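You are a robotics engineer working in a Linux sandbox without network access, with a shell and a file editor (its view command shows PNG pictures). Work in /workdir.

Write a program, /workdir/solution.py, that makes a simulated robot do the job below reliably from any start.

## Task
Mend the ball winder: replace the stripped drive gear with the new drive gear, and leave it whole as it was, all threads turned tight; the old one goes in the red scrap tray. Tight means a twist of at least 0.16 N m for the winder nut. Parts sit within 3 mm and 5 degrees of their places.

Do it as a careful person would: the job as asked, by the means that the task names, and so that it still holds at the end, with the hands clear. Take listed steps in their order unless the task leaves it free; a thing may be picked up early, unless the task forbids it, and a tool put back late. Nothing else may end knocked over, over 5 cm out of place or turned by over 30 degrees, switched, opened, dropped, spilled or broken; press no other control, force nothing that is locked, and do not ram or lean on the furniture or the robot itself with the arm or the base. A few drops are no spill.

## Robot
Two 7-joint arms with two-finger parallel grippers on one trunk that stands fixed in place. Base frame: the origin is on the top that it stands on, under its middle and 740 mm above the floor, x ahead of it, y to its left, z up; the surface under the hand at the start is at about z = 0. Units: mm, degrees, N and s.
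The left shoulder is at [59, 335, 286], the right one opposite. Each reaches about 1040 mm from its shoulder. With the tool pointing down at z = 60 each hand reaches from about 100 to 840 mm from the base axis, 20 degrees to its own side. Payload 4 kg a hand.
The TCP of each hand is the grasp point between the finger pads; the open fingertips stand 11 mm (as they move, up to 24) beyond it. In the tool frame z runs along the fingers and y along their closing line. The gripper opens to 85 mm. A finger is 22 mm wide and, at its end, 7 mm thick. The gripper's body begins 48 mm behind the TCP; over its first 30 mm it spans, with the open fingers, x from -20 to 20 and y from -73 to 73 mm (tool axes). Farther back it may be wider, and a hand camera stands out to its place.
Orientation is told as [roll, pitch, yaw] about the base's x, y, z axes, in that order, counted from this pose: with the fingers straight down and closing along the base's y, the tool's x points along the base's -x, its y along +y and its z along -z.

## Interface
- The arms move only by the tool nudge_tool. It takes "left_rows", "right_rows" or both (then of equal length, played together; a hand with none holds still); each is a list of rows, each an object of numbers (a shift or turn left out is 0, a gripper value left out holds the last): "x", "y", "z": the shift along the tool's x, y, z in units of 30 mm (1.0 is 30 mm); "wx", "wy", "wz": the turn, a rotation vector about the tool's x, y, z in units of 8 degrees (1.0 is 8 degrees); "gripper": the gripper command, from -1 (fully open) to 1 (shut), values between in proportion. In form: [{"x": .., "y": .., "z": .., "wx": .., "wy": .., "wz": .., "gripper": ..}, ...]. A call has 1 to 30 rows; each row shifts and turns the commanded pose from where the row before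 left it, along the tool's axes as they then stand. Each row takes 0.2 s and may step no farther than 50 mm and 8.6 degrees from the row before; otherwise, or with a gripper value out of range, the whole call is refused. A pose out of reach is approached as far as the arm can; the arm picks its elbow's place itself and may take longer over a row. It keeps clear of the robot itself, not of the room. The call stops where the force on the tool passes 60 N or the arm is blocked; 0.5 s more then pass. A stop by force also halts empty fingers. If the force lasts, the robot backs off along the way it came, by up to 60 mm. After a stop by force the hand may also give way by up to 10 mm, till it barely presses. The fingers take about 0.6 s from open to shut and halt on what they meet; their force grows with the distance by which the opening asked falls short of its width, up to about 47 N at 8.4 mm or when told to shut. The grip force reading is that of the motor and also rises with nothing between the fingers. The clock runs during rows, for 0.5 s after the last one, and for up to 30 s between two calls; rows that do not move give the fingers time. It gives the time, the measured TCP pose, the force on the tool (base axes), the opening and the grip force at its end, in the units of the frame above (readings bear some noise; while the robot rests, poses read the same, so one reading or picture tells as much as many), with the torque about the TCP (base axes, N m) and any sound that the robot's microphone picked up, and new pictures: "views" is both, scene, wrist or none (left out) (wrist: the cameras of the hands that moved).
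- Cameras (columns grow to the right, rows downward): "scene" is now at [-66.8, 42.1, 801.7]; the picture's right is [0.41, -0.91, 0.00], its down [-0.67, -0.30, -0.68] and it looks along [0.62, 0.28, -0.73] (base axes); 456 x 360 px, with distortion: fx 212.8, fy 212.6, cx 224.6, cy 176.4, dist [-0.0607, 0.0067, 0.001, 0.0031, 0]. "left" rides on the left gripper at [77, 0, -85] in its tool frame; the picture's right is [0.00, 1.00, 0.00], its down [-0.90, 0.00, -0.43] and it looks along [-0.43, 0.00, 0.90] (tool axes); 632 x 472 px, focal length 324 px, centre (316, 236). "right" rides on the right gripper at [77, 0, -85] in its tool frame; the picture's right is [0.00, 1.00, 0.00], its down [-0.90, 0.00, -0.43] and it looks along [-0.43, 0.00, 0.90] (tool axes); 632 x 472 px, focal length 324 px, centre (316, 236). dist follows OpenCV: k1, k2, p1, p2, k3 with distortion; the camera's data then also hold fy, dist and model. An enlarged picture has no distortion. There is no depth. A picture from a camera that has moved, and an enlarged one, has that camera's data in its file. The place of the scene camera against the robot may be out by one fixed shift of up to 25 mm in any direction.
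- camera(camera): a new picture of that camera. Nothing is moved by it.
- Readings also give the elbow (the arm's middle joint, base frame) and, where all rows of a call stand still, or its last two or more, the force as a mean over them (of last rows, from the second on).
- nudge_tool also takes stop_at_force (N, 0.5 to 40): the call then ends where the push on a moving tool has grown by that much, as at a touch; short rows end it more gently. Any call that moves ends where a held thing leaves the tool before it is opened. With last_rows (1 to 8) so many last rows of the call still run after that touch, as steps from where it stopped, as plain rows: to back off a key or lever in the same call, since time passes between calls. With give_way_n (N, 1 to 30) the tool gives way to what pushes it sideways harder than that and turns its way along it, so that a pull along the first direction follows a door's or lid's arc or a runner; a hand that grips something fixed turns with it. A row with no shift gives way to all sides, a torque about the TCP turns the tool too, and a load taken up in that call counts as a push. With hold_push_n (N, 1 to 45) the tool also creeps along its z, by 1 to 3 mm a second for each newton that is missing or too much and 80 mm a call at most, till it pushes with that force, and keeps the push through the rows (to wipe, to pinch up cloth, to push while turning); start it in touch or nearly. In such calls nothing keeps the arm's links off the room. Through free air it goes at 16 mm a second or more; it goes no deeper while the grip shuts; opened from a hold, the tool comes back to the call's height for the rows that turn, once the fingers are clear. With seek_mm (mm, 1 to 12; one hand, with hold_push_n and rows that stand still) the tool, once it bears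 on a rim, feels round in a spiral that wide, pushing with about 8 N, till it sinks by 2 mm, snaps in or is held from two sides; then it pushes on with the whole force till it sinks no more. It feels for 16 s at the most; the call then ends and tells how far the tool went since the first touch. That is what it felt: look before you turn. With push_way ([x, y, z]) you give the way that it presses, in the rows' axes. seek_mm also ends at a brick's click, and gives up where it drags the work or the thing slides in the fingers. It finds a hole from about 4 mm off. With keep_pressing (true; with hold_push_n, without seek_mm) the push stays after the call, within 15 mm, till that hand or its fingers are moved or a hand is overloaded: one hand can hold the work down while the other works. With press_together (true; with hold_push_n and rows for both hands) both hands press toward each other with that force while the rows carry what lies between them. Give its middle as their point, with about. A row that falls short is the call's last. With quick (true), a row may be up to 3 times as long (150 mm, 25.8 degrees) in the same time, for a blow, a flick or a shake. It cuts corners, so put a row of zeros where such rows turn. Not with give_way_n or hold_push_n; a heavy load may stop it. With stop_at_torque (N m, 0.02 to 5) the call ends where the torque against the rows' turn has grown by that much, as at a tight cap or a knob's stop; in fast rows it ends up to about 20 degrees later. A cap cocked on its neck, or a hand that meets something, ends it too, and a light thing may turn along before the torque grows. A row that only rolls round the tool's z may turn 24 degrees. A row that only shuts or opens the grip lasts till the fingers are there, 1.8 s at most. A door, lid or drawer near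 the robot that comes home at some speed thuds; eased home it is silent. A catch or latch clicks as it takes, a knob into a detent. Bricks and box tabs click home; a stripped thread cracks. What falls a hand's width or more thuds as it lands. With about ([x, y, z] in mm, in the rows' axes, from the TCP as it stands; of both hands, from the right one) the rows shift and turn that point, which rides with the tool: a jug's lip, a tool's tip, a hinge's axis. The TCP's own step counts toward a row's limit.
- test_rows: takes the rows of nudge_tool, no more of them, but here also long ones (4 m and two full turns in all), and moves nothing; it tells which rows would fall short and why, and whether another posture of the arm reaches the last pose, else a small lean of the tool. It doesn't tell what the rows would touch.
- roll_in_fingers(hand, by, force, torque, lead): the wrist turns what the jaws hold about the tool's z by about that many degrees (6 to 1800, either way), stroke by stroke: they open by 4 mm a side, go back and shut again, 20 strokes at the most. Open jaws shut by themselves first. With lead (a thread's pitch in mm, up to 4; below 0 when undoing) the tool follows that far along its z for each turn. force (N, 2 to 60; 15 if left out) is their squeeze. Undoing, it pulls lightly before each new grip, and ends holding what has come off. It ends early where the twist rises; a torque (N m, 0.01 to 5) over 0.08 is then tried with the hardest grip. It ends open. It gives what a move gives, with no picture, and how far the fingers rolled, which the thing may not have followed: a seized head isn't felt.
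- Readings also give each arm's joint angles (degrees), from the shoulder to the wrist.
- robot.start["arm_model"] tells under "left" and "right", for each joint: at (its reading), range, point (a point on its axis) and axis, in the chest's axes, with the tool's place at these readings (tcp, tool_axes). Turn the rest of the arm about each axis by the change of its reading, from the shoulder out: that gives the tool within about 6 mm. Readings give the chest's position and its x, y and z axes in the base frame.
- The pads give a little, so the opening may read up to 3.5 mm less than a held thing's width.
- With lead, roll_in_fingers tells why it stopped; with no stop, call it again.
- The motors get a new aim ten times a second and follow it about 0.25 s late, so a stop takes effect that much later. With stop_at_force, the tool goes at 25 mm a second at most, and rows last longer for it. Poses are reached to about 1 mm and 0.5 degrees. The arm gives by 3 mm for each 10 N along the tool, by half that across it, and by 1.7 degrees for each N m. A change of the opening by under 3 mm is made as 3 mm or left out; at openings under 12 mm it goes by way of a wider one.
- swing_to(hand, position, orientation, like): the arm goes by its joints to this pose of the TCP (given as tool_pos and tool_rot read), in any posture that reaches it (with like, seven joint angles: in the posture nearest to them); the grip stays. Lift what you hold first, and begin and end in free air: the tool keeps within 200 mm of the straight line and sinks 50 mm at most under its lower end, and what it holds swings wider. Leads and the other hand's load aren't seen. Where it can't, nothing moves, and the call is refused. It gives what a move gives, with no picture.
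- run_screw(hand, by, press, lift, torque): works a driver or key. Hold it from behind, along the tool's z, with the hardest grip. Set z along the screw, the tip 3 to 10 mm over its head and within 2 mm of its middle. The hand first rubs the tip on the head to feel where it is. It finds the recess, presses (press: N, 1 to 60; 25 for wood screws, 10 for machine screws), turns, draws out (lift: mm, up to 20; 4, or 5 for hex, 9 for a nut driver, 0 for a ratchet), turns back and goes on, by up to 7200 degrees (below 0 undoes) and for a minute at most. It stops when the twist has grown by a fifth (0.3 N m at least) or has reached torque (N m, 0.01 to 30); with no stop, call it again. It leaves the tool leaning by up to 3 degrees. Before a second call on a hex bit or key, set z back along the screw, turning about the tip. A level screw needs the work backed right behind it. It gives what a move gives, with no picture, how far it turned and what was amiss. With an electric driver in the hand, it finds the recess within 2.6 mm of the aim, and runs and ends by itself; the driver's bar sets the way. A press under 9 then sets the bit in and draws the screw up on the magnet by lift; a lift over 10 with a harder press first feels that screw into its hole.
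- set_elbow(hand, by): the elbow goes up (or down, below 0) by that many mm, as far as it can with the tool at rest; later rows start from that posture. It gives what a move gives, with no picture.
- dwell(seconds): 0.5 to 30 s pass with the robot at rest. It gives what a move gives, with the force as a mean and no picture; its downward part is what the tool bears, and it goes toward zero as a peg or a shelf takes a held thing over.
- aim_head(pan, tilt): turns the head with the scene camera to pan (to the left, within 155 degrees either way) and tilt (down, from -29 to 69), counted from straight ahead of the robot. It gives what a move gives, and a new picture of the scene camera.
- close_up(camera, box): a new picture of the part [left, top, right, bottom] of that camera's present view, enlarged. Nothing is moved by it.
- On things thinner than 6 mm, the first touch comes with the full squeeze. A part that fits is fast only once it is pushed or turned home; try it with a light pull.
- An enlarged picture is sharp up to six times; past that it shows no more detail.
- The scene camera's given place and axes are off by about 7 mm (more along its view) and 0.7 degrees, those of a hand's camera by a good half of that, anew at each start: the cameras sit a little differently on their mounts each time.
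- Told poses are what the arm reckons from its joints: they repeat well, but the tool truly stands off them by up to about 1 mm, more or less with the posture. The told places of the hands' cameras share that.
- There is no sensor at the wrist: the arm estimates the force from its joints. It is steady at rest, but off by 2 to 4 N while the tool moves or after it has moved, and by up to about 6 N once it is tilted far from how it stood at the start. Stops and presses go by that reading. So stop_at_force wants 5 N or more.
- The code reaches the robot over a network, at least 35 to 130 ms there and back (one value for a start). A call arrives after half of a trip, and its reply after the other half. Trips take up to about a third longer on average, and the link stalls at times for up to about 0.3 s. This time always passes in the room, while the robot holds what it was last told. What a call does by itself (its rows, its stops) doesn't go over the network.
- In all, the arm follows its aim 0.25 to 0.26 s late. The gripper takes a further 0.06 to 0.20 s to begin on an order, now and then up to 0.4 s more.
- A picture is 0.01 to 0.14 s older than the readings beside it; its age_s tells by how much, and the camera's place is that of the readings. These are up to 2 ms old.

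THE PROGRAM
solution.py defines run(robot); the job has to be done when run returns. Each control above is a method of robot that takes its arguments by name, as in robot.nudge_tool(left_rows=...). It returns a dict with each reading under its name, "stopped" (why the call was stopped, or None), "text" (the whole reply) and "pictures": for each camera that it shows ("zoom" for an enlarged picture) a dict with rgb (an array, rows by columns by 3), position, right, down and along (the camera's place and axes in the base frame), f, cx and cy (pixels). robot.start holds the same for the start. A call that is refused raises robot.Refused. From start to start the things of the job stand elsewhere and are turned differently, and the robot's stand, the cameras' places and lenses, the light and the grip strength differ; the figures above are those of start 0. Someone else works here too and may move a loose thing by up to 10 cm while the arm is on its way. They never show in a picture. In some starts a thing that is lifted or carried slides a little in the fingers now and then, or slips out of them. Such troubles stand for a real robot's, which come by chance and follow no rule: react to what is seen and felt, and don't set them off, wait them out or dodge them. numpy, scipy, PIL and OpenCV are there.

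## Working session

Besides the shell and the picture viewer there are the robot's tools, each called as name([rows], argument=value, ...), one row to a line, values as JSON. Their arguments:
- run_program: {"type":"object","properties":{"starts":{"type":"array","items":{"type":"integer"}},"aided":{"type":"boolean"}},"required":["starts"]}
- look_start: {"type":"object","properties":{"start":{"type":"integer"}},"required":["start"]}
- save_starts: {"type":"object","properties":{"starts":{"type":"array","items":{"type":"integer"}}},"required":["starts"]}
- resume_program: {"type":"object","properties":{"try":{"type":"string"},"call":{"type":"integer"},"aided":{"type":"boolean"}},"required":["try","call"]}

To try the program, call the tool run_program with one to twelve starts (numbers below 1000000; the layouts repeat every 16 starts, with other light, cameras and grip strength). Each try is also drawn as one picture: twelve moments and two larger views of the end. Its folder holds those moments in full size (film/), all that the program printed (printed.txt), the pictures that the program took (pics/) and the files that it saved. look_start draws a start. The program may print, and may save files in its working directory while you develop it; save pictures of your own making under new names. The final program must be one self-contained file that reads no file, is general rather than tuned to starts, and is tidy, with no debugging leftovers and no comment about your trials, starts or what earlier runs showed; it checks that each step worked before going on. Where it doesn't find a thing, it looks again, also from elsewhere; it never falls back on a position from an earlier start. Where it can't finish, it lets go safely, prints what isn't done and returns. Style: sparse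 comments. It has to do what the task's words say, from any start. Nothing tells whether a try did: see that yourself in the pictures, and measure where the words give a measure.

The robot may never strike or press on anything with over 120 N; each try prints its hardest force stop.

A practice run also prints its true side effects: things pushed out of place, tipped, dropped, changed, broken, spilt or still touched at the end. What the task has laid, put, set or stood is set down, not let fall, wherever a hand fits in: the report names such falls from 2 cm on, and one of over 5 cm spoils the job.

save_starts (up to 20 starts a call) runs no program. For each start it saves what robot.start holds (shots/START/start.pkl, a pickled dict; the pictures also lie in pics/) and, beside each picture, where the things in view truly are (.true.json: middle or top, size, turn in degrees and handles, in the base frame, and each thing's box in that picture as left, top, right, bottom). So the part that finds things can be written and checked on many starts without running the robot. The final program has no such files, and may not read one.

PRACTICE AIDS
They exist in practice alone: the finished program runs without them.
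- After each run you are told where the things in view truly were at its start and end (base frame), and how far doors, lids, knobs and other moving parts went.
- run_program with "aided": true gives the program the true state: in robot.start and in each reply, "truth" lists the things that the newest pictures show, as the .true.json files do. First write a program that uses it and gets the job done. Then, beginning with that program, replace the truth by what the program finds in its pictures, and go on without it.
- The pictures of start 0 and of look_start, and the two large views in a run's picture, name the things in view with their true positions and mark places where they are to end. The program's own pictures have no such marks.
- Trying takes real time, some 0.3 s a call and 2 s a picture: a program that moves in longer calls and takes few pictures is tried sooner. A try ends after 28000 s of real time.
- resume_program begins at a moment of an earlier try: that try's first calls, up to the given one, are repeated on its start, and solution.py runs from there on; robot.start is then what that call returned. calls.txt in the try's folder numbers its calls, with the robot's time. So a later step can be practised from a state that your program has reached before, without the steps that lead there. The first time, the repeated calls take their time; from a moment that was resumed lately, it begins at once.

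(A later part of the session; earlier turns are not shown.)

```bash
cd /workdir && cat src/d_arm.py src/e_bench.py
```

```text
# ---------------------------------------------------------------- the arm

class Slipped(Exception):
    """The held part has left the fingers."""


class Hindered(Exception):
    """A step has failed; it may be tried afresh."""


class Unfinished(Exception):
    """The job cannot be taken further."""


def hand_turn(yaw, lean=0.0):
    """Tool rotation at this yaw, with the fingers swung toward the camera's side by `lean`."""
    return turned(UP * yaw) @ turned((0, lean, 0)) @ TOOL_DOWN


def camera_pose(picture):
    return pose(picture['position'], turned(turn_of(np.c_[picture['right'], picture['down'], picture['along']])))


def jaw_command(width):
    return {'gripper': float(np.clip(1 - 2 * width / 85, -1, 1))}


def roll_rows(angle, advance):
    count = int(np.ceil(abs(angle) / 24))
    return [{'wz': angle / count / 8, 'z': float(advance / count / 30)}] * count


class Arm:
    def __init__(self, robot):
        self.robot, self.holding = robot, False
        self.take(robot.start)
        model = robot.start['arm_model']['left']
        joints = np.array(model['point'])
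        self.shoulder = joints[1] + robot.start['chest position']
        self.upper, self.fore = np.linalg.norm(joints[3] - joints[1]), np.linalg.norm(joints[5] - joints[3])
        self.wrist = np.linalg.norm(joints[5] - model['tcp'])
        self.mount = inv(self.pose) @ camera_pose(robot.start['pictures']['left'])

    @property
    def width(self):
        return int(np.clip(round(self.reply['left_grip_width']), 0, 85))

    def azimuth(self, point):
        return heading(point - self.shoulder)

    def roll(self, T):
        """The hand's turn from the middle of the last joint's range."""
        return wrap(heading(T[:3, 1]) + 90 - self.azimuth(T[:3, 3]))

    def slack(self, T):
        """How much farther the arm could stretch at this pose."""
        return self.upper + self.fore - np.linalg.norm(T[:3, 3] - self.wrist * T[:3, 2] - self.shoulder)

    def bend(self, T):
        """The angle between the forearm and the tool, with the elbow up."""
        along = T[:3, 3] - self.wrist * T[:3, 2] - self.shoulder
        far, along = np.linalg.norm(along), unit(along)
        dip = np.arccos(np.clip((self.fore ** 2 + far ** 2 - self.upper ** 2) / (2 * self.fore * far), -1, 1))
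        forearm = along * np.cos(dip) + unit(along * along[2] - UP) * np.sin(dip)
        return np.degrees(np.arccos(np.clip(forearm @ T[:3, 2], -1, 1)))

    def reaches(self, T):
        return 14 < self.slack(T) < 420 and abs(self.roll(T)) < 160 and self.bend(T) < 112

    def line(self, A, B, step=35.0, turn=8.0):
        """Poses from A to B, turning the way that the wrist can."""
        yaws = [self.roll(T) + self.azimuth(T[:3, 3]) for T in (A, B)]
        leans = [turned(-UP * yaw) @ T[:3, :3] for yaw, T in zip(yaws, (A, B))]
        swing, shift = turn_of(leans[0].T @ leans[1]), B[:3, 3] - A[:3, 3]
        count = int(np.ceil(max(np.linalg.norm(shift) / step, (abs(yaws[1] - yaws[0]) + np.linalg.norm(swing)) / turn, 1e-6)))
        return [pose(A[:3, 3] + s * shift, turned(UP * (yaws[0] + s * (yaws[1] - yaws[0]))) @ leans[0] @ turned(s * swing))
                for s in np.arange(1, count + 1) / count]

    def take(self, reply):
        rot = Rotation.from_euler('xyz', reply['left_tool_rot'], degrees=True).as_matrix()
        self.reply, self.pose = reply, pose(reply['left_tool_pos'], rot @ TOOL_DOWN)
        if self.holding and ('left the tool' in (reply['stopped'] or '') or reply['left_grip_width'] < 6):
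            self.holding = False
            raise Slipped('it slipped out of the fingers')
        return reply

    def send(self, rows, **options):
        """Play rows; tells whether they ran without a stop."""
        for k in range(0, len(rows), 30):
            if self.take(self.robot.nudge_tool(left_rows=rows[k:k + 30], **options))['stopped']:
                return False
        return True

    def follow(self, poses, **options):
        rows = []
        for A, B in zip([self.pose] + poses, poses):
            step = twist_of(inv(A) @ B) / [30, 30, 30, 8, 8, 8]
            rows.append(dict(zip(('x', 'y', 'z', 'wx', 'wy', 'wz'), map(float, step))))
        return self.send(rows, **options)

    def move(self, goal, step=35.0, **options):
        return self.follow(self.line(self.pose, goal, step), **options)

    def rise(self, by, step=20.0, **options):
        return self.move(shifted(self.pose, UP * by), step, **options)

    def align(self, goal):
        """Move at the present height to stand straight above a pose."""
        above = shifted(goal, UP * (self.pose[2, 3] - goal[2, 3]))
        return near(self.pose, above, 1.5, 1) or self.move(above, 10, stop_at_force=12)

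    def sink(self, goal, stages, step=5.0):
        """Go down toward a pose through these heights above it; each stage takes out the lag that the last one left."""
        return self.align(goal) and all(self.move(shifted(goal, UP * height), step, stop_at_force=12)
                                        for height in stages if self.pose[2, 3] > goal[2, 3] + height + 1)

    def jaws(self, width):
        if width:
            self.holding = False
        self.send([jaw_command(width)])

    def picture(self, box=None):
        if box is None:
            self.take(self.robot.dwell(seconds=0.5))
            return self.robot.camera(camera='left')['pictures']['left']
        return self.robot.close_up(camera='left', box=[float(v) for v in box])['pictures']['zoom']

    def gaze(self, target, distance, yaw, lean):
        """A tool pose within reach that shows `target` above the fingers in the picture."""
        outward = np.cross(turned(UP * self.azimuth(target))[:, 0], UP)
        offset = carry(self.mount, distance * unit(np.array([0, -0.15, 1])))
        for extra in sorted(range(-54, 55, 6), key=abs):
            rot = turned(outward * extra) @ hand_turn(yaw, lean)
            T = pose(target - rot @ offset, rot)
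            if self.reaches(T) and tilt_of(T) > 122:
                return T
        return None


# ---------------------------------------------------------------- what lies where

BOARD = np.array([[-410.0, -110.0], [410.0, 230.0]])
GRID_MIDDLE, GRID_SPAN, CELL = np.array([0.0, 80.0, 0.0]), np.array([600.0, 400.0, 0.0]), 4.0
CONVINCING, CERTAIN = 0.36, 0.55
LEANS = [side * lean for lean in (12, 25, 35, 42, 50, 58, 66, 75, 90, 105, 122, 130, 145, 160) for side in (1, -1)] + [0, 180]
ROUND, FLATS = range(0, 360, 15), (0, 180)

# Where pads can take a part: at x, between two heights, across this width, from these sides.
Site = namedtuple('Site', 'x low high width spins')


class Hold:
    """A tool pose in a part's frame, with the point that lies midway between the pads."""

    def __init__(self, site, spin, lean, cost):
        rot, angle = hand_turn(spin + 180, lean), np.radians(min(abs(lean), 180 - abs(lean)))
        beyond = min(6.0, 11 * np.tan(angle))
        inset = 11 * np.sin(angle) + beyond * np.cos(angle)
        self.point = np.array([site.x, 0, site.low + inset if abs(lean) <= 90 else site.high - inset])
        self.T = pose(self.point + (beyond - fingertip(site.width)) * rot[:, 2], rot)
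        self.width, self.opening, self.cost = site.width, min(85, int(site.width + 16)), cost


class Part:
    """A thing on the bench. Seat, entry and park are given in the frame of the winder's base.

    entry is the height of the foot where the close fit begins, period its symmetry about the vertical,
    lean the best slant of the hand, tumble the largest tilt that a fall may leave it at.
    """

    def __init__(self, name, shape, seat=None, entry=0, park=None, sites=(), period=360, lean=0, tumble=0):
        self.name, self.shape, self.entry, self.park = name, shape, entry, park
        self.sites, self.period, self.tumble = sites, period, tumble
        self.seat = None if seat is None else pose(seat)
        self.round = bool(sites) and sites[0].spins is ROUND
        self.holds = [Hold(site, spin, slant, abs(slant - lean) / 8 + 6 * k + (3 if spin and not self.round else 0))
                      for k, site in enumerate(sites) for spin in site.spins for slant in LEANS]
        self.mounted = False
        self.T = None

    def points(self, count=400):
        return self.shape.skin[::max(1, len(self.shape.skin) // count), :3]

    def middle(self):
        return carry(self.T, self.shape.middle())


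def joined(parts, frame=np.eye(4)):
    shape = Shape()
    for part in parts:
        shape.join(part.shape, inv(frame) @ part.T)
    return shape


class Bench:
    def __init__(self, arm):
        self.arm, self.light, self.correction = arm, Light(), np.eye(4)
        gear = dict(seat=(GEAR_X, 0, 20), entry=81, park=(230, 130), period=90, tumble=66,
                    sites=[Site(0, 12.5, 32, 24, ROUND)])
        self.old = Part('stripped drive gear', gear_shape(YELLOW), **gear)
        self.new = Part('new drive gear', gear_shape(WHITE), lean=35, **gear)
        self.bridge = Part('bridge', bridge_shape(), (0, 0, 40), entry=54, park=(-245, 150), tumble=36,
                           sites=[Site(x, 2, 10, 42, FLATS) for x in (0, 30, -55)])
        self.crank = Part('crank', crank_shape(), (GEAR_X, 0, 54), entry=66, park=(-20, 190), tumble=180,
                          sites=[Site(-15, 2, 10, 30, FLATS), Site(-22, 2, 10, 76, (90, 270))])
        self.nut = Part('nut', nut_shape(), (GEAR_X, 0, 67), entry=81, park=(-35, 120), period=90, tumble=180,
                        sites=[Site(0, 4, 12, 27.5, ROUND)])
        self.bobbin = Part('bobbin', bobbin_shape(), (PINION_X, 0, 54), entry=85, park=(100, 150), period=90,
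                           lean=25, tumble=180, sites=[Site(0, 38, 55, 37, ROUND)])
        self.base = Part('base', base_shape(), (0, 0, 0))
        self.pinion = Part('pinion', pinion_shape(), (PINION_X, 0, 20), period=90)
        self.tray = Part('scrap tray', tray_shape(), park=(-290, 0), period=90)
        self.parts = [self.base, self.pinion, self.old, self.bridge, self.crank, self.nut, self.bobbin, self.new, self.tray]
        self.drivers = {self.crank: self.new, self.bobbin: self.pinion}
        self.square = square_shape(WHITE)
        self.home = None
        self.held, self.grip = None, None

    def others(self, *left_out):
        return [p for p in self.parts if p.T is not None and p not in left_out]

    def blockers(self, *left_out):
        return np.concatenate([NO_SOLIDS] + [p.shape.solids @ inv(p.T) for p in self.others(*left_out)])

    def surfaces(self, *left_out):
        return np.concatenate([carry(p.T, p.shape.skin[:, :3]) for p in self.others(*left_out)])

    def on_board(self, points, margin=0.0):
        flat = carry(inv(self.home), points)[..., :2]
        return np.all((flat > BOARD[0] + margin) & (flat < BOARD[1] - margin), axis=-1)

    def floor(self, points):
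        """The height of the mat, of the table round it, and of the clutter behind it."""
        behind = BOARD[0, 1] - carry(inv(self.home), points)[..., 1]
        return self.home[2, 3] + np.select([behind > 95, behind > 30, ~self.on_board(points, -3)], [280, 150, -BOARD_HEIGHT], 0)

    def heights(self, margin, *left_out):
        """A function that gives the height of whatever stands within `margin` of each point."""
        count = (2 * GRID_SPAN[:2] / CELL + 1).astype(int)

        def cells(points):
            index = ((carry(inv(self.home), points) - GRID_MIDDLE + GRID_SPAN)[..., :2] / CELL).round().astype(int)
            return tuple(np.moveaxis(np.clip(index, 0, count - 1), -1, 0))

        grid = self.floor(carry(self.home, lattice(GRID_MIDDLE, GRID_SPAN, CELL))).reshape(count)
        points = self.surfaces(*left_out)
        np.maximum.at(grid, cells(points), points[:, 2])
        grid = ndimage.maximum_filter(grid, 2 * int(round(margin / CELL)) + 1)
        return lambda points: grid[cells(points)]

    def grounded(self, tool, width):
        points = carry(tool, hand_points(width))
        return np.any(points[:, 2] < self.floor(points) + 1)

    def touches(self, tool, width, points, margin=1.5):
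        """Whether the hand at this pose would touch any of the points."""
        points = carry(inv(tool), points[np.linalg.norm(points - carry(tool, (0, 0, -100)), axis=1) < 200])
        for piece, planes in zip(hand_pieces(width), hand_solids(width)):
            close = points[np.all((points > piece.min(0) - margin) & (points < piece.max(0) + margin), axis=1)]
            if np.any((close @ planes[:, :3].T + planes[:, 3]).max(1) < margin):
                return True
        return False

    def flat(self, T, level=0.0):
        return upright((T[0, 3], T[1, 3], self.home[2, 3] + level), yaw_of(T))

    def laid(self, part, spot, rot):
        """The pose of a part that lies on the mat, turned like this, with its middle over a spot."""
        at = spot - rot @ part.shape.middle()
        return pose((at[0], at[1], self.home[2, 3] - (part.shape.skin[:, :3] @ rot[2]).min()), rot)

    def look(self, *details):
        """A picture from the hand, and an enlarged one round each (point, radius)."""
        arm = self.arm
        picture = arm.picture()
        camera, hand = arm.pose @ arm.mount @ self.correction, hand_solids(arm.width)[:-1] @ inv(arm.pose)
        views = [View(picture, camera, hand)]
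        for point, radius in details:
            pixel, depth = views[0].project(point)
            half = views[0].size / 2 / np.clip(depth * views[0].size[1] / (2 * radius * views[0].f), 1.2, 5)
            middle = np.clip(pixel, half, views[0].size - half)
            views.append(View(arm.picture(np.r_[middle - half, middle + half]), camera, hand))
        if self.held:
            self.held.T = arm.pose @ self.grip
        return views

    # ---- the winder

    def winder(self):
        members = [p for p in self.parts if p.mounted]
        return joined(members, self.base.T), members

    def put_winder(self, T):
        change = T @ inv(self.base.T)
        for p in self.parts:
            if p.mounted:
                p.T = change @ p.T

    def find_winder(self, view, around):
        for p in self.parts[:7]:
            p.T, p.mounted = p.seat, True
        shape, _ = self.winder()
        around = np.r_[around[:2], BOARD_HEIGHT + shape.middle()[2]]
        clues = Clues(view, self.light, (WOOD, YELLOW, BROWN, TEAL), Shape(), lambda points, margin=0: True)
        guesses = sweep(shape, [clues], attitudes(8, 0, 360), 8, lattice(around, (150, 150, 0), 4), 0, around, 3)
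        found = best_fit(shape, [T for _, T in guesses], [view], NO_SOLIDS, (12, 12, 15, 0.5, 0.5, 5), 14)
        self.put_winder(found.T)
        self.home = upright(found.T[:3, 3], yaw_of(found.T))
        return found.score > 0.3

    def calibrate(self, shots, reach):
        """Solve for the camera's mount and the winder's place from (view, told camera pose) shots."""
        shape, _ = self.winder()
        seen = []
        for view, told in shots:
            view.camera = told @ self.correction
            found = fit(shape, self.home, [view], NO_SOLIDS, (6, 6, 6, 0.7, 0.7, 0.7), reach)
            if found.score > 0.3:
                doubt = inv(found.information + 0.01 * np.eye(6)) + np.diag([0.35] * 3 + [0.07] * 3) ** 2
                seen.append((told, inv(view.camera) @ found.T, inv(np.linalg.cholesky(doubt))))

        def misfit(x):
            errors = [scale @ twist_of(inv(upright(x[6:9], x[9])) @ told @ twist(x[:6]) @ relative) for told, relative, scale in seen]
            return np.concatenate(errors + [x[:6] / [4, 4, 7, 0.45, 0.45, 0.45], [(x[8] - BOARD_HEIGHT) / 4]])

        x = least_squares(misfit, np.r_[twist_of(self.correction), self.home[:3, 3], yaw_of(self.home)], loss='soft_l1', f_scale=2).x
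        self.correction, self.home = twist(x[:6]), upright(x[6:9], x[9])
        self.put_winder(self.home)
        return len(seen)

    def sample_mat(self, views):
        points, tones = carry(self.home, lattice((0, 150, 0), (380, 60, 0), 10)), []
        for view in views:
            pixels = view.project(points)[0]
            tones.append(view.sample(view.tones, pixels)[view.holds(pixels) & (pixels[:, 1] < 0.55 * view.size[1])])
        self.light = Light(np.median(np.concatenate(tones), axis=0), 0.02)

    def track_winder(self, views):
        shape, members = self.winder()
        found = fit(shape, self.home, views, self.blockers(*members), (1.2, 1.2, 0.5, 0.08, 0.08, 0.3), 3.5, start=self.base.T)
        if found.score > CONVINCING and found.seen > 100:
            self.put_winder(found.T)

    # ---- single parts

    def match(self, part, starts, views, spread, reach):
        """The best edge fit from these poses, trying also the turns that the part's outline leaves open."""
        turns = {self.old: (0, -2, 2), self.new: (0, -2, 2), self.bobbin: (0, -22, 22, 45), self.bridge: (0, 180),
                 self.pinion: range(-45, 45, 9)}.get(part, (0,))
        if part is self.nut:
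            spread = (*spread[:5], 0.05)
        starts = [T @ upright((0, 0, 0), turn) for T in starts for turn in turns]
        return best_fit(part.shape, starts, views, self.blockers(part), spread, reach)

    def convinces(self, part, found, views):
        paint, share = paint_match(part.shape, found.T, views[0], self.blockers(part), self.light)
        return found.score > CONVINCING and found.seen > 25 and (paint > 0.3 or share < 0.15 or found.score > CERTAIN)

    def square_up(self, part, views):
        """The teeth tell a gear's turn only within a tooth; its square tells the rest."""
        others, scores = self.blockers(part), []
        turns = [part.T @ upright((0, 0, 0), 6 * k) for k in range(-7, 8)]
        for T in turns:
            solids = np.r_[others, part.shape.solids @ inv(T)]
            scores.append(agreement(self.square, T, views[-1], solids))
        scores[7] += 0.03
        part.T = turns[int(np.argmax(scores))]

    def on_mat(self, T):
        return tilt_of(T) < 3 and abs(T[2, 3] - self.home[2, 3]) < 2.5

    def measure(self, part, views, reach=4.0):
        """Refine the pose of a part that is about where it is believed to be; tells whether it is."""
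        if part.mounted:
            self.track_winder(views)
            found = self.match(part, [part.T], views, (1.5, 1.5, 2, 1.5, 1.5, 3), reach)
        elif self.on_mat(part.T):
            found = self.match(part, [self.flat(part.T)], views, (4, 4, 0.6, 0.15, 0.15, 4), reach)
        else:
            found = self.match(part, [part.T], views, (2, 2, 2, 2, 2, 4), reach)
        if not self.convinces(part, found, views):
            return False
        part.T = found.T
        if part is self.new and len(views) > 1:
            self.square_up(part, views)
        return True

    def gap(self, part, T):
        """How far a part at T is from resting on something; below zero it is sunk into it."""
        points = carry(T, part.points(1500))
        gaps = [(points @ planes[:, :3].T + planes[:, 3]).max(1).min() for planes in self.blockers(part)]
        return min((points[:, 2] - self.home[2, 3] + BOARD_HEIGHT * ~self.on_board(points)).min(), *gaps)

    def guesses(self, part, views, places, around, tilts):
        """Scored poses that suit the unexplained colours and edges, for each of these limits on the tilt."""
        paints, known = set(part.shape.paint) - {-1}, joined(self.others(part))
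        clues = [Clues(view, self.light, list(paints), known, self.on_board) for view in views]
        step = np.clip(1700 / part.shape.size().max(), 9, 24)
        floor = self.home[2, 3] - BOARD_HEIGHT * ~self.on_board(places, part.shape.size().max() / 3)
        return [guess for tilt in tilts for guess in sweep(part.shape, clues, attitudes(step, tilt, 1 if part.round else part.period),
                                                           step, places, floor, around, 6 if tilt else 4)]

    def board_places(self, view, height, span):
        """Places all over the board about this height, and the one in the middle of the view."""
        places = carry(self.home, lattice((*BOARD.mean(0), height), (*np.ptp(BOARD, axis=0) / 2 + 30, span), 4 if span == 0 else 6))
        return places, view.ground(view.size[None] * [0.5, 0.4], self.home[2, 3] + height)[0]

    def search(self, part, views):
        """Look for a part standing upright anywhere on the mat."""
        fits = []
        for score, T in self.guesses(part, views[:1], *self.board_places(views[0], part.shape.middle()[2], 0), [0]):
            if score > 0.1:
                T = self.match(part, [self.flat(T)], views, (6, 6, 1, 0.2, 0.2, 10), 9).T
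                fits.append(self.match(part, [self.flat(T)], views, (3, 3, 0.8, 0.2, 0.2, 3), 3))
        for found in sorted(fits, key=lambda found: -found.score):
            if found.score > 0.5 and self.convinces(part, found, views) and self.gap(part, found.T) > -3:
                part.T, part.mounted = found.T, False
                return True
        return False

    def leads(self, part, view):
        """The likeliest place in a view, if any, of a part that may lie in any way."""
        guesses = self.guesses(part, [view], *self.board_places(view, 30, 24), [part.tumble])
        return [carry(T, part.shape.middle()) for score, T in guesses[:1] if score > 0.2]

    def locate(self, part, views, spot):
        """Find a part that lies in any way near a spot, from views of several sides."""
        size, others = part.shape.size().max(), self.blockers(part)
        around = np.r_[spot[:2], self.home[2, 3] + 35]
        places = lattice(around + 20 * UP, (60 + size / 4, 60 + size / 4, 55), 2.5 + size / 80)
        rated = []
        for score, T in self.guesses(part, views, places, around, {0, part.tumble}):
            middle = pose(part.shape.middle())
            for spread, reach in (((5, 5, 5, 10, 10, 10), 3 + size / 25), ((3, 3, 3, 4, 4, 4), 3)):
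                T = self.match(part, [T], views, spread, reach).T
            singly = [fit(part.shape, T, [view], others, (0.7,) * 6, 1.5, T @ middle) for view in views]
            edges = sum(found.score * found.seen for found in singly) / (sum(found.seen for found in singly) + 20)
            rated.append((edges + 0.15 * (min(score, 1) - 0.5) - 0.07 * np.clip(abs(self.gap(part, T)) - 1.5, 0, 5), T))
        rating, T = max(rated, key=lambda item: item[0])
        if rating < 0.3:
            return False
        part.T = T
        part.mounted = part.seat is not None and tilt_of(T) < 8 and np.linalg.norm((T - self.base.T @ part.seat)[:2, 3]) < 3 \
            and (self.base.T @ part.seat)[2, 3] - 3 < T[2, 3] < self.base.T[2, 3] + part.entry - 2
        return True

    def track_held(self, views):
        """Measure how the held part sits in the fingers; tells whether it was recognised."""
        part, tool = self.held, self.arm.pose
        pads = tool @ pose((0, 0, fingertip(self.arm.width) - 8))
        others, before = self.blockers(part), part.T
        loose = (2.5, 0.5, 2.5, 0.5, 3, 2 if part.round and part is not self.nut else 0.5)
        found = fit(part.shape, before, views, others, loose, 3.5, pads)
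        if found.score < 0.5 or not near(found.T, before, 1.5, 1.0):
            slides = [pads @ twist(np.array([0, 0, 0, 0, turn, 0.0])) @ inv(pads) @ shifted(before, -UP * drop)
                      for turn in (0, -5, 5, -11, 11, -18, 18) for drop in (0, 5)]
            wide = (5, 0.5, 5, 0.7, 10, loose[5])
            found = max([found] + [fit(part.shape, before, views, others, wide, 5, pads, T) for T in slides], key=lambda f: f.score)
        if found.score < 0.3:
            return False
        # One camera judges depth poorly: a small change along its line of sight is not believed.
        sight = unit(pads[:3, 3] - views[0].camera[:3, 3])
        depth = sight @ (carry(found.T @ inv(before), pads[:3, 3]) - pads[:3, 3])
        part.T = shifted(found.T, -sight * np.clip(0.8 * depth, -1, 1))
        if part is self.new and len(views) > 1:
            self.square_up(part, views)
        self.grip = inv(tool) @ part.T
        return True

    def mat_is_free(self, part, T, view):
        """Whether the mat shows bare all round the place where a part is to lie."""
        skin = carry(inv(self.home) @ T, part.points()) * [1, 1, 0]
        points = carry(self.home, lattice((skin.min(0) + skin.max(0)) / 2, np.ptp(skin, axis=0) / 2 + (12, 12, 0), 5))
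        pixels = view.project(points)[0]
        seen = view.holds(pixels) & self.on_board(points, 4)
        seen &= ~hidden(points, view.camera[:3, 3], np.r_[view.hand, self.blockers()], -2)
        if seen.sum() < 10:
            return True
        tones = view.sample(view.tones, pixels[seen])
        return np.mean(np.max([self.light.agree(tones, p) for p in PAINTS if p != MAT], axis=0) > 0.7) < 0.08
```

```bash
cd /workdir && cat src/f_job.py
```

```text
# ---------------------------------------------------------------- the job

NUT_LOOSE = 6.4
NUT_PITCH = 1.0
NUT_TORQUE = 0.3
LYING = 35
HEADROOM = 8.0
NUDGES = ((0, 0), (-1, 0), (1, 0), (0, 1), (0, -1), (-2, 0), (2, 0), (1.5, 1.5), (-1.5, -1.5), (1.5, -1.5), (-1.5, 1.5))


def spun(T, angle):
    return T @ upright((0, 0, 0), angle)


def quarter_nearest(T, other):
    return spun(T, 90 * round(yaw_of(inv(T) @ other) / 90))


class Job:
    def __init__(self, robot):
        self.robot, self.arm = robot, Arm(robot)
        self.bench = Bench(self.arm)

    # ---- getting about

    def clearance(self):
        """A function that tells by how much a tool pose is too low for safe travel."""
        b = self.bench
        heights, cargo = b.heights(8, b.held), hand_points(self.arm.width)
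        if b.held:
            cargo = np.r_[cargo, carry(b.grip, b.held.points(1500))]

        def lack(T):
            points = carry(T, cargo)
            return (heights(points) + HEADROOM - points[:, 2]).max()
        return lack

    def travel(self, goal):
        """Go to a pose, or to the first safe one above it, by the lowest short way over the parts."""
        arm, lack, start = self.arm, self.clearance(), self.arm.pose
        goal = shifted(goal, UP * max(0.0, lack(goal)))
        direct = arm.line(start, goal, 10, 5)
        s = np.arange(1, len(direct) + 1) / len(direct)
        side = np.cross(goal[:3, 3] - start[:3, 3], UP)
        best = None
        for bow in (0, -0.15, 0.15, -0.3, 0.3):
            path = [shifted(T, side * bow * np.sin(np.pi * t)) for T, t in zip(direct, s)]
            need = np.array([lack(T) for T in path])
            for first in np.unique(np.linspace(max(0.0, min(lack(start), need[0])), max(0.0, need.max()), 9)):
                last = max(0.0, ((need - first * (1 - s)) / s).max())
                way = [shifted(T, UP * (first + (last - first) * t)) for T, t in zip(path, s)]
                slack = np.array([arm.slack(T) for T in way])
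                cost = first + last + 1.5 * abs(bow) ** 1.5 * np.linalg.norm(side) + 20 * max(0.0, 8 - slack.min(), slack.max() - 460)
                if best is None or cost < best[0]:
                    best = cost, first, last, way
        _, first, last, way = best
        step = 25 if self.bench.held else 40
        poses = arm.line(start, shifted(start, UP * first), step) + [shifted(start, UP * first)] if first > 1 else []
        for T, following in zip(way, way[1:]):
            if not near(poses[-1] if poses else start, following, step, 8.3):
                poses.append(T)
        poses += way[-1:]
        if last > 1:
            poses += way[-1:] + arm.line(way[-1], goal, step)
        if not arm.follow(poses) or not near(arm.pose, goal, 8, 4):
            raise Hindered('the hand did not get to its place')

    def watch(self, point, distance, yaw=None, lean=15, details=()):
        arm = self.arm
        tool = arm.gaze(point, distance, arm.azimuth(point) - 180 if yaw is None else yaw, lean)
        if tool is None:
            return []
        with suppress(Hindered):
            self.travel(tool)
        if not arm.holding and arm.width < 80:
            arm.jaws(85)
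        return self.bench.look(*details)

    # ---- finding things

    def bobbin_spots(self):
        """Places of teal patches of the bobbin's size, from the first pictures and then from a look round."""
        def pictures():
            yield from (self.robot.start['pictures'][name] for name in ('left', 'scene', 'right'))
            for pan in (30, -20, 80):
                yield self.robot.aim_head(pan=pan, tilt=45)['pictures']['scene']

        for picture in pictures():
            view = View(picture, camera_pose(picture))
            _, _, stats, middles = cv2.connectedComponentsWithStats((self.bench.light.agree(view.tones, TEAL) > 0.8).astype(np.uint8))
            spots = view.ground(middles[1:], 100.0)
            areas = stats[1:, cv2.CC_STAT_AREA] * (view.project(spots)[1] / view.f) ** 2
            yield from (spots[k] for k in np.argsort(np.abs(np.log(areas / 3500)))[:2] if 700 < areas[k] < 12000)

    def survey(self):
        arm, b = self.arm, self.bench
        arm.jaws(85)
        for spot in self.bobbin_spots():
            above = arm.gaze(spot - UP * 50, 400, arm.azimuth(spot) - 180, 20)
            if above is not None and arm.follow(arm.line(arm.pose, above) + [above]):
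                views = b.look()
                if b.find_winder(views[0], spot):
                    break
        else:
            raise Unfinished('the winder was not found')
        shots = [(views[0], arm.pose @ arm.mount)]
        b.calibrate(shots, 5)
        b.sample_mat(views)
        for turn, lean in ((90, -25), (270, 35), (180, 20)):
            views = self.watch(carry(b.home, (0, 0, 45)), 280, yaw_of(b.home) - turn, lean)
            if views:
                shots.append((views[0], arm.pose @ arm.mount))
                b.calibrate(shots, 10)
        if b.calibrate(shots, 3) < 3:
            raise Unfinished('the winder could not be measured')
        b.sample_mat([view for view, _ in shots])
        self.note_turns([view for view, _ in shots[1:]])
        self.find(b.tray)
        self.find(b.new)

    def note_turns(self, views):
        """Record how the crank and the bobbin are turned, so that they go back the same way."""
        b = self.bench
        for part, driven in ((b.crank, (b.old, b.new, b.nut)), (b.bobbin, (b.pinion,))):
            starts = [spun(part.T, yaw) for yaw in range(0, part.period, 10)]
            found = best_fit(part.shape, starts, views, b.blockers(part), (0.4, 0.4, 0.5, 1, 1, 8), 5)
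            if not b.convinces(part, found, views):
                raise Unfinished(f'the {part.name} is not on the winder')
            for p in (part, *driven):
                p.seat = upright(p.seat[:3, 3], wrap(yaw_of(inv(b.base.T) @ found.T), part.period))
                if p.mounted:
                    p.T = b.base.T @ p.seat

    def examine(self, part, spot):
        """Look at a spot from three sides for a part that may lie in any way."""
        b, views = self.bench, []
        spot = np.r_[spot[:2], b.home[2, 3] + 35]
        for yaw, lean in ((None, 15), (yaw_of(b.home) - 90, -25), (yaw_of(b.home) - 180, 45)):
            views += self.watch(spot, 300, yaw, lean, [(spot, 60 + part.shape.size().max() / 2)])[1:]
        if len(views) < 2:
            return False
        b.track_winder(views)
        return b.locate(part, views, spot)

    def scan(self, part, point, turn=0):
        b = self.bench
        views = self.watch(point, 380, self.arm.azimuth(point) - 180 + turn)
        return views and (b.search(part, views) or any(self.examine(part, spot) for spot in b.leads(part, views[0])))

    def find(self, part):
        """Look for a part round its last place, then all over the board."""
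        b = self.bench
        if part.T is not None and ((b.on_mat(part.T) and self.scan(part, part.middle())) or self.examine(part, part.middle())):
            return
        points = [carry(b.home, (x, 70, 0)) for x in sorted((-230, 0, 230), key=lambda x: abs(x - part.park[0]))]
        if not any(self.scan(part, point, turn) for turn in (0, 60) for point in points):
            raise Unfinished(f'the {part.name} was not found')

    def confirm(self, part, views):
        if not (views and self.bench.measure(part, views)):
            self.find(part)

    def details(self, part):
        b = self.bench
        close = {b.new: (40, 30), b.nut: (8, 32), b.bobbin: (70, 32), b.crank: (10, 40), b.pinion: (45, 32)}
        return [(carry(part.T, UP * close[part][0]), close[part][1])] if part in close else []

    # ---- planning a grasp

    def strain(self, tool):
        """How awkward a tool pose is for the arm."""
        arm = self.arm
        slant = 180 - tilt_of(tool)
        if slant > 68 or abs(tool[2, 1]) > 0.65 or not arm.reaches(tool):
            return np.inf
        slack = arm.slack(shifted(tool, UP * 75))
        return np.inf if slack < 10 else abs(arm.roll(tool)) / 50 + max(0, 40 - slack) / 10 + max(0, slant - 42) / 4 + 8 * abs(tool[2, 1])

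    def has_access(self, part, T, hold):
        """Whether the open hand can come straight down to a hold on a part at T."""
        b, tool = self.bench, T @ hold.T
        if b.grounded(tool, hold.opening):
            return False
        points = np.r_[b.surfaces(part), carry(T, part.shape.skin[:, :3])]
        return not any(b.touches(shifted(tool, UP * up), hold.opening, points) for up in (0, 12, 25, 40, 60))

    def ends(self, part, hold, goal):
        """A part that lies may also be set down leaning, to drop upright, or on its side if it is upside down."""
        yield 0, goal
        tilt = tilt_of(part.T)
        for angle in ((12, -12, 22, -22) if tilt > LYING else ()) + ((90, -90) if tilt > 125 else ()):
            rot = turned((goal @ hold.T)[:3, 1] * angle) @ goal[:3, :3]
            yield abs(angle) / 3, self.bench.laid(part, carry(goal, part.shape.middle()), rot)

    def plan(self, part, goals):
        """The easiest hold, with the pose in which it leaves the part."""
        holds = [(hold.cost + self.strain(part.T @ hold.T), hold) for hold in part.holds]
        holds = [(cost, hold) for cost, hold in holds if cost < np.inf]
        reachable = lru_cache(None)(partial(self.has_access, part, part.T))
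        for poses in islice(goals(part), 10):
            ways = [(cost + extra + self.strain(end @ hold.T), hold, end)
                    for cost, hold in holds for goal in poses for extra, end in self.ends(part, hold, goal)]
            ways = (way for way in sorted(ways, key=lambda way: way[0]) if way[0] < np.inf and reachable(way[1]))
            for _, hold, end in islice(ways, 120):
                if self.has_access(part, end, hold):
                    return hold, end
        raise Hindered(f'there is no way to take the {part.name}')

    def free_places(self, part, rots=None):
        """Lists of poses on the mat with room for a part, the nearest to its usual place first."""
        b = self.bench
        heights, points, taken = b.heights(20, part), part.points(200), []
        if rots is None:
            rots = [spun(b.home, yaw)[:3, :3] for yaw in range(0, 360, 30 if tilt_of(part.T) > LYING else part.period)]
        for spot in sorted(lattice((0, 150, 0), (380, 60, 0), 10), key=lambda spot: np.linalg.norm(spot[:2] - part.park)):
            if all(np.linalg.norm(spot - other) > 25 for other in taken):
                poses = [b.laid(part, carry(b.home, spot), rot) for rot in rots]
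                poses = [T for T in poses if b.on_board(carry(T, points), 3).all() and heights(carry(T, points)).max() < b.home[2, 3] + 1]
                if poses:
                    taken.append(spot)
                    yield poses

    def tray_places(self, part):
        yield [spun(self.bench.flat(self.bench.tray.T, 4), yaw) for yaw in range(0, 360, 45)]

    def seat(self, part):
        b = self.bench
        seat = b.base.T @ part.seat
        if part in b.drivers:
            return spun(seat, wrap(yaw_of(b.drivers[part].T) - yaw_of(seat), 90))
        return shifted(seat, UP * NUT_LOOSE) if part is b.nut else seat

    def seat_places(self, part):
        yield [spun(self.seat(part), yaw) for yaw in range(0, 360, part.period)]

    # ---- taking and putting

    def approach(self, part, goals):
        """Hover over a part and measure it until the grasp is settled."""
        b = self.bench
        hold, end = self.plan(part, goals)
        for _ in range(6):
            believed, tool = part.T, part.T @ hold.T
            self.travel(shifted(tool, UP * 40))
            if abs(self.arm.width - hold.opening) > 2:
                self.arm.jaws(hold.opening)
            views = b.look(*self.details(part))
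            seen = b.measure(part, views)
            if seen and near(part.T, believed, 6, 2.5):
                return hold, end
            if not seen:
                self.find(part)
            hold, end = self.plan(part, goals)
            if seen and near(part.T @ hold.T, tool, 8, 9):
                return hold, end
        raise Hindered(f'the {part.name} keeps moving')

    def lift(self):
        return self.arm.rise(max(12.0, self.clearance()(self.arm.pose) + 1), 5, stop_at_force=16)

    def pick(self, part, goals):
        arm, b = self.arm, self.bench
        hold, end = self.approach(part, goals)
        tool = part.T @ hold.T
        hold.cost += 3
        if not arm.sink(tool, (6, 0)):
            raise Hindered(f'the fingers met something on the way to the {part.name}')
        arm.jaws(0)
        if not -4.5 < arm.reply['left_grip_width'] - hold.width < 2.5:
            raise Hindered(f'the {part.name} is not between the fingers')
        grip = inv(arm.pose) @ part.T
        b.held, b.grip, arm.holding = part, shifted(grip, (0, -carry(grip, hold.point)[1], 0)), True
        part.mounted = False
        if not self.lift():
            arm.move(tool, 3, stop_at_force=12)
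            self.release()
            raise Hindered(f'the {part.name} does not come free')
        hold.cost -= 3
        return end

    def release(self):
        arm, b = self.arm, self.bench
        if b.held:
            b.held.T = arm.pose @ b.grip
        b.held = None
        arm.jaws(min(85, arm.width + 16))
        top = shifted(arm.pose, UP * 42)
        arm.follow(arm.line(arm.pose, top, 11) + [top])

    def hover(self, goal, height):
        self.travel(shifted(goal, UP * height) @ inv(self.bench.grip))

    def lower(self, goal, gentle_from, force=11):
        """Sink till the held part is just past `goal`, slowly from that height on; gives what is still missing."""
        arm, b = self.arm, self.bench
        tool = goal @ inv(b.grip)
        slow, start = shifted(tool, UP * min(gentle_from, arm.pose[2, 3] - tool[2, 3])), arm.pose
        poses = arm.line(start, slow, 3.5) if start[2, 3] > slow[2, 3] + 0.5 else []
        free = arm.follow(poses + arm.line(slow, shifted(tool, -UP), 1.4), stop_at_force=force)
        gap = arm.pose[2, 3] - tool[2, 3]
        if not free:
            arm.rise(1.0)
        return gap

    def another_place(self, part, rot, avoid=None):
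        b = self.bench
        for (T,) in self.free_places(part, [rot]):
            if (avoid is None or not near(T, avoid, 30, 1)) and self.strain(T @ inv(b.grip)) < np.inf:
                return T
        raise Unfinished(f'there is no room to lay the {part.name} down')

    def park(self, part, goal):
        b = self.bench
        for attempt in range(5):
            self.hover(goal, 14)
            views = b.look()
            doubt = 3 if b.track_held(views) and not attempt else 12
            if b.mat_is_free(part, goal, views[0]) or attempt == 4:
                self.arm.align(goal @ inv(b.grip))
                if self.lower(goal, doubt + 1) < doubt:
                    self.release()
                    part.T = b.flat(part.T) if tilt_of(goal) < LYING else part.T
                    return
            self.arm.rise(60)
            views = b.look()
            for other in b.others(part):
                if not other.mounted and not b.measure(other, views):
                    b.search(other, views)
            goal = self.another_place(part, goal[:3, :3], goal)
        raise Unfinished(f'the {part.name} cannot be laid down')

    def discard(self, part, goal):
        b = self.bench
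        for _ in range(4):
            self.hover(goal, 26)
            views = b.look()
            b.track_held(views)
            seen = b.measure(b.tray, views, 6)
            if not seen:
                self.find(b.tray)
            before, goal = goal, pose(b.flat(b.tray.T, 4)[:3, 3], goal[:3, :3])
            if seen and near(before, goal, 10, 1):
                self.arm.align(goal @ inv(b.grip))
                if self.lower(goal, 4) < 3:
                    self.release()
                    part.T = b.flat(part.T, 4)
                    return
                self.arm.rise(25)
        raise Hindered(f'the {part.name} does not go into the tray')

    def install(self, part, goal):
        arm, b = self.arm, self.bench
        entry = part.entry - (goal[2, 3] - b.base.T[2, 3])
        self.hover(goal, entry + 10)
        nudges = list(NUDGES)
        for _ in range(len(NUDGES) + 6):
            part.T = arm.pose @ b.grip
            views = b.look(*self.details(part))
            if not b.track_held(views):
                raise Hindered(f'the {part.name} sits askew in the fingers')
            b.track_winder(views)
            goal = quarter_nearest(self.seat(part), part.T if part is b.new else goal)
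            tool = goal @ inv(b.grip)
            if b.touches(tool, arm.width + 10, b.surfaces(part), 0.5) or not arm.reaches(tool):
                raise Hindered(f'the {part.name} has shifted too far in the fingers')
            height = max(part.T[2, 3] - goal[2, 3], entry + 3)
            if not near(shifted(tool, UP * (arm.pose[2, 3] - tool[2, 3])), arm.pose, 4, 2.5):
                self.hover(goal, height)
                continue
            goal = shifted(goal, turned(UP * heading(tool[:3, 1])) @ np.r_[nudges.pop(0)[::-1], 0])
            if arm.sink(goal @ inv(b.grip), (entry + 5.5, entry + 2), 4):
                gap = self.lower(shifted(goal, UP * (entry - 4)), 10) + entry - 4
                if gap < entry - 3:
                    gap = self.lower(goal, 3, 14)
                if gap < 1.6:
                    self.release()
                    part.T, part.mounted = goal, True
                    return
            arm.rise(max(5.0, tool[2, 3] + entry + 10 - arm.pose[2, 3]), 4)
            if not nudges:
                break
        raise Hindered(f'the {part.name} does not go onto the winder')

    def seated(self, part):
        seat, loose = self.seat(part), part is self.bench.nut
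        turn = abs(wrap(yaw_of(part.T) - yaw_of(seat), part.period))
        return np.linalg.norm(part.T[:3, 3] - seat[:3, 3]) < 2.2 and tilt_of(part.T) < (8 if loose else 3.8) and (loose or turn < 4)

    def parked(self, part):
        return self.bench.on_mat(part.T)

    def in_tray(self, part):
        x, y, z = (inv(self.bench.tray.T) @ part.T)[:3, 3]
        return max(abs(x), abs(y)) < 16 and z < 7 and tilt_of(part.T) < 4

    def recover(self, part):
        """Get the hand empty and clear, and find the part again."""
        arm, b = self.arm, self.bench
        if arm.holding and self.lift():
            self.park(part, self.another_place(part, b.flat(arm.pose @ b.grip)[:3, :3]))
            self.confirm(part, b.look(*self.details(part)))
        else:
            self.release()
            part.mounted = False
            self.find(part)

    def bring(self, part, attempt, arrived):
        """Repeat an attempt to move a part until it is seen where it belongs; one that has toppled is stood up first."""
        upset = False
        for _ in range(10):
            try:
                if upset:
                    self.recover(part)
                upset, lying = False, tilt_of(part.T) > LYING
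                if lying:
                    self.park(part, self.pick(part, self.free_places))
                else:
                    attempt()
                self.confirm(part, self.bench.look(*self.details(part)))
                if arrived(part):
                    return
            except (Slipped, Hindered) as trouble:
                print(f'{part.name}: {trouble}; trying again')
                upset = True
        raise Unfinished(f'the {part.name} could not be moved to its place')

    # ---- the nut

    def over_nut(self):
        """Measure the nut from above; gives its height over the seat and the tool pose that turns it."""
        b, site = self.bench, self.bench.nut.sites[0]
        rot, reach = hand_turn(yaw_of(b.crank.T) + 180), site.low + fingertip(site.width)
        self.travel(pose(b.nut.T[:3, 3] + UP * (reach + 36), rot))
        views = b.look(*self.details(b.nut))
        b.track_winder(views)
        seat = b.base.T @ b.nut.seat
        found = b.match(b.nut, [shifted(seat, UP * up) for up in (0, 3, NUT_LOOSE)], views, (0.3, 0.3, 4, 0.7, 0.7, 1), 3)
        if not b.convinces(b.nut, found, views):
            raise Hindered('the nut is not on its stud')
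        b.nut.T = found.T
        return found.T[2, 3] - seat[2, 3], pose((*seat[:2, 3], found.T[2, 3] + reach), rot)

    def reach_nut(self, tool):
        self.arm.jaws(self.bench.nut.sites[0].width + 9)
        if not self.arm.sink(tool, (6, 0)):
            raise Hindered('the fingers met something on the way to the nut')

    def spin_nut(self, tool, strokes):
        """Turn the nut by strokes of a third of a turn; a negative number undoes it."""
        arm, way, width = self.arm, float(np.sign(strokes)), self.bench.nut.sites[0].width
        lead = way * NUT_PITCH / 3
        self.reach_nut(tool)
        for k in range(abs(strokes)):
            too_high = np.clip(arm.pose[2, 3] - tool[2, 3] + k * lead, -1, 1)
            if not arm.send(roll_rows(-way * (120 if k else 60), too_high / 2) + [jaw_command(0 if way < 0 and k == 0 else width - 6)]
                            + roll_rows(way * 120, lead) + [jaw_command(width + 9)]):
                raise Hindered('the hand was stopped while turning the nut')
        arm.send(roll_rows(-way * 60, 0))
        arm.rise(30, 10)

    def undo_nut(self):
        for attempt in range(5):
            height, tool = self.over_nut()
            if attempt and height > NUT_LOOSE - 0.8:
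                return
            self.spin_nut(tool, -int(np.ceil((NUT_LOOSE - np.clip(height, 0, NUT_LOOSE)) * 3 / NUT_PITCH + 2.5)))
        raise Hindered('the nut does not come undone')

    def tighten_nut(self):
        tight = False
        for _ in range(7):
            height, tool = self.over_nut()
            if height > 1.2:
                self.spin_nut(tool, int((height - 0.3) * 3 / NUT_PITCH))
            elif tight:
                return
            else:
                self.reach_nut(tool)
                tight = any(self.wrench() for _ in range(4))
                self.arm.rise(30, 10)
        raise Hindered('the nut does not go tight')

    def wrench(self):
        """Roll the nut on; tells whether it stood firm against the full torque."""
        reply = self.arm.take(self.robot.roll_in_fingers(hand='left', by=540, force=15, lead=NUT_PITCH, torque=NUT_TORQUE))
        return 'torque asked for' in (reply['stopped'] or '') and abs(reply['fingers rolled']) < 10

    # ---- all of it

    def take_off(self, part):
        def attempt():
            if part is self.bench.nut and part.mounted:
                self.undo_nut()
            self.park(part, self.pick(part, self.free_places))
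        self.bring(part, attempt, self.parked)

    def scrap(self):
        part = self.bench.old
        self.bring(part, lambda: self.discard(part, self.pick(part, self.tray_places)), self.in_tray)

    def put_on(self, part):
        b = self.bench

        def attempt():
            if part in b.drivers and not part.mounted:
                driver = b.drivers[part]
                details = self.details(driver)
                views = self.watch(details[0][0], 220, lean=30, details=details)
                if views:
                    b.measure(driver, views)
            self.install(part, self.pick(part, self.seat_places))
        self.bring(part, attempt, self.seated)

    def fasten(self):
        nut = self.bench.nut
        for _ in range(3):
            if not nut.mounted:
                self.put_on(nut)
            try:
                return self.tighten_nut()
            except Hindered as trouble:
                print(f'{nut.name}: {trouble}; trying again')
                self.recover(nut)
        raise Unfinished('the nut could not be tightened')

    def check_tray(self):
        b = self.bench
        views = self.watch(b.tray.middle(), 320)
        self.confirm(b.tray, views)
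        self.confirm(b.old, views)
        if not self.in_tray(b.old):
            self.scrap()

    def steps(self):
        b = self.bench
        return ([('find the winder, the tray and the new gear', self.survey)]
                + [(f'take off the {p.name}', partial(self.take_off, p)) for p in (b.bobbin, b.nut, b.crank, b.bridge)]
                + [('put the stripped gear in the tray', self.scrap)]
                + [(f'fit the {p.name}', partial(self.put_on, p)) for p in (b.new, b.bridge, b.crank)]
                + [('fit and tighten the nut', self.fasten), ('fit the bobbin', partial(self.put_on, b.bobbin)),
                   ('check the tray', self.check_tray)])

    def withdraw(self):
        """Set down whatever is held and take the hand clear."""
        arm, b = self.arm, self.bench
        if arm.holding:
            arm.rise(b.home[2, 3] - 5 - carry(arm.pose @ b.grip, b.held.points())[:, 2].min(), 2.5, stop_at_force=10)
        self.release()
        if arm.pose[2, 3] < 230:
            arm.rise(230 - arm.pose[2, 3])


def run(robot):
    job = Job(robot)
    steps = job.steps()
    try:
        while steps:
            steps[0][1]()
            steps.pop(0)
        print('The winder is mended.')
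    except (Unfinished, Hindered, Slipped, robot.Refused) as trouble:
        print(f'Stopped: {trouble}. Not done: {"; ".join(name for name, _ in steps)}.')
    try:
        job.withdraw()
    except Slipped:
        job.withdraw()
```

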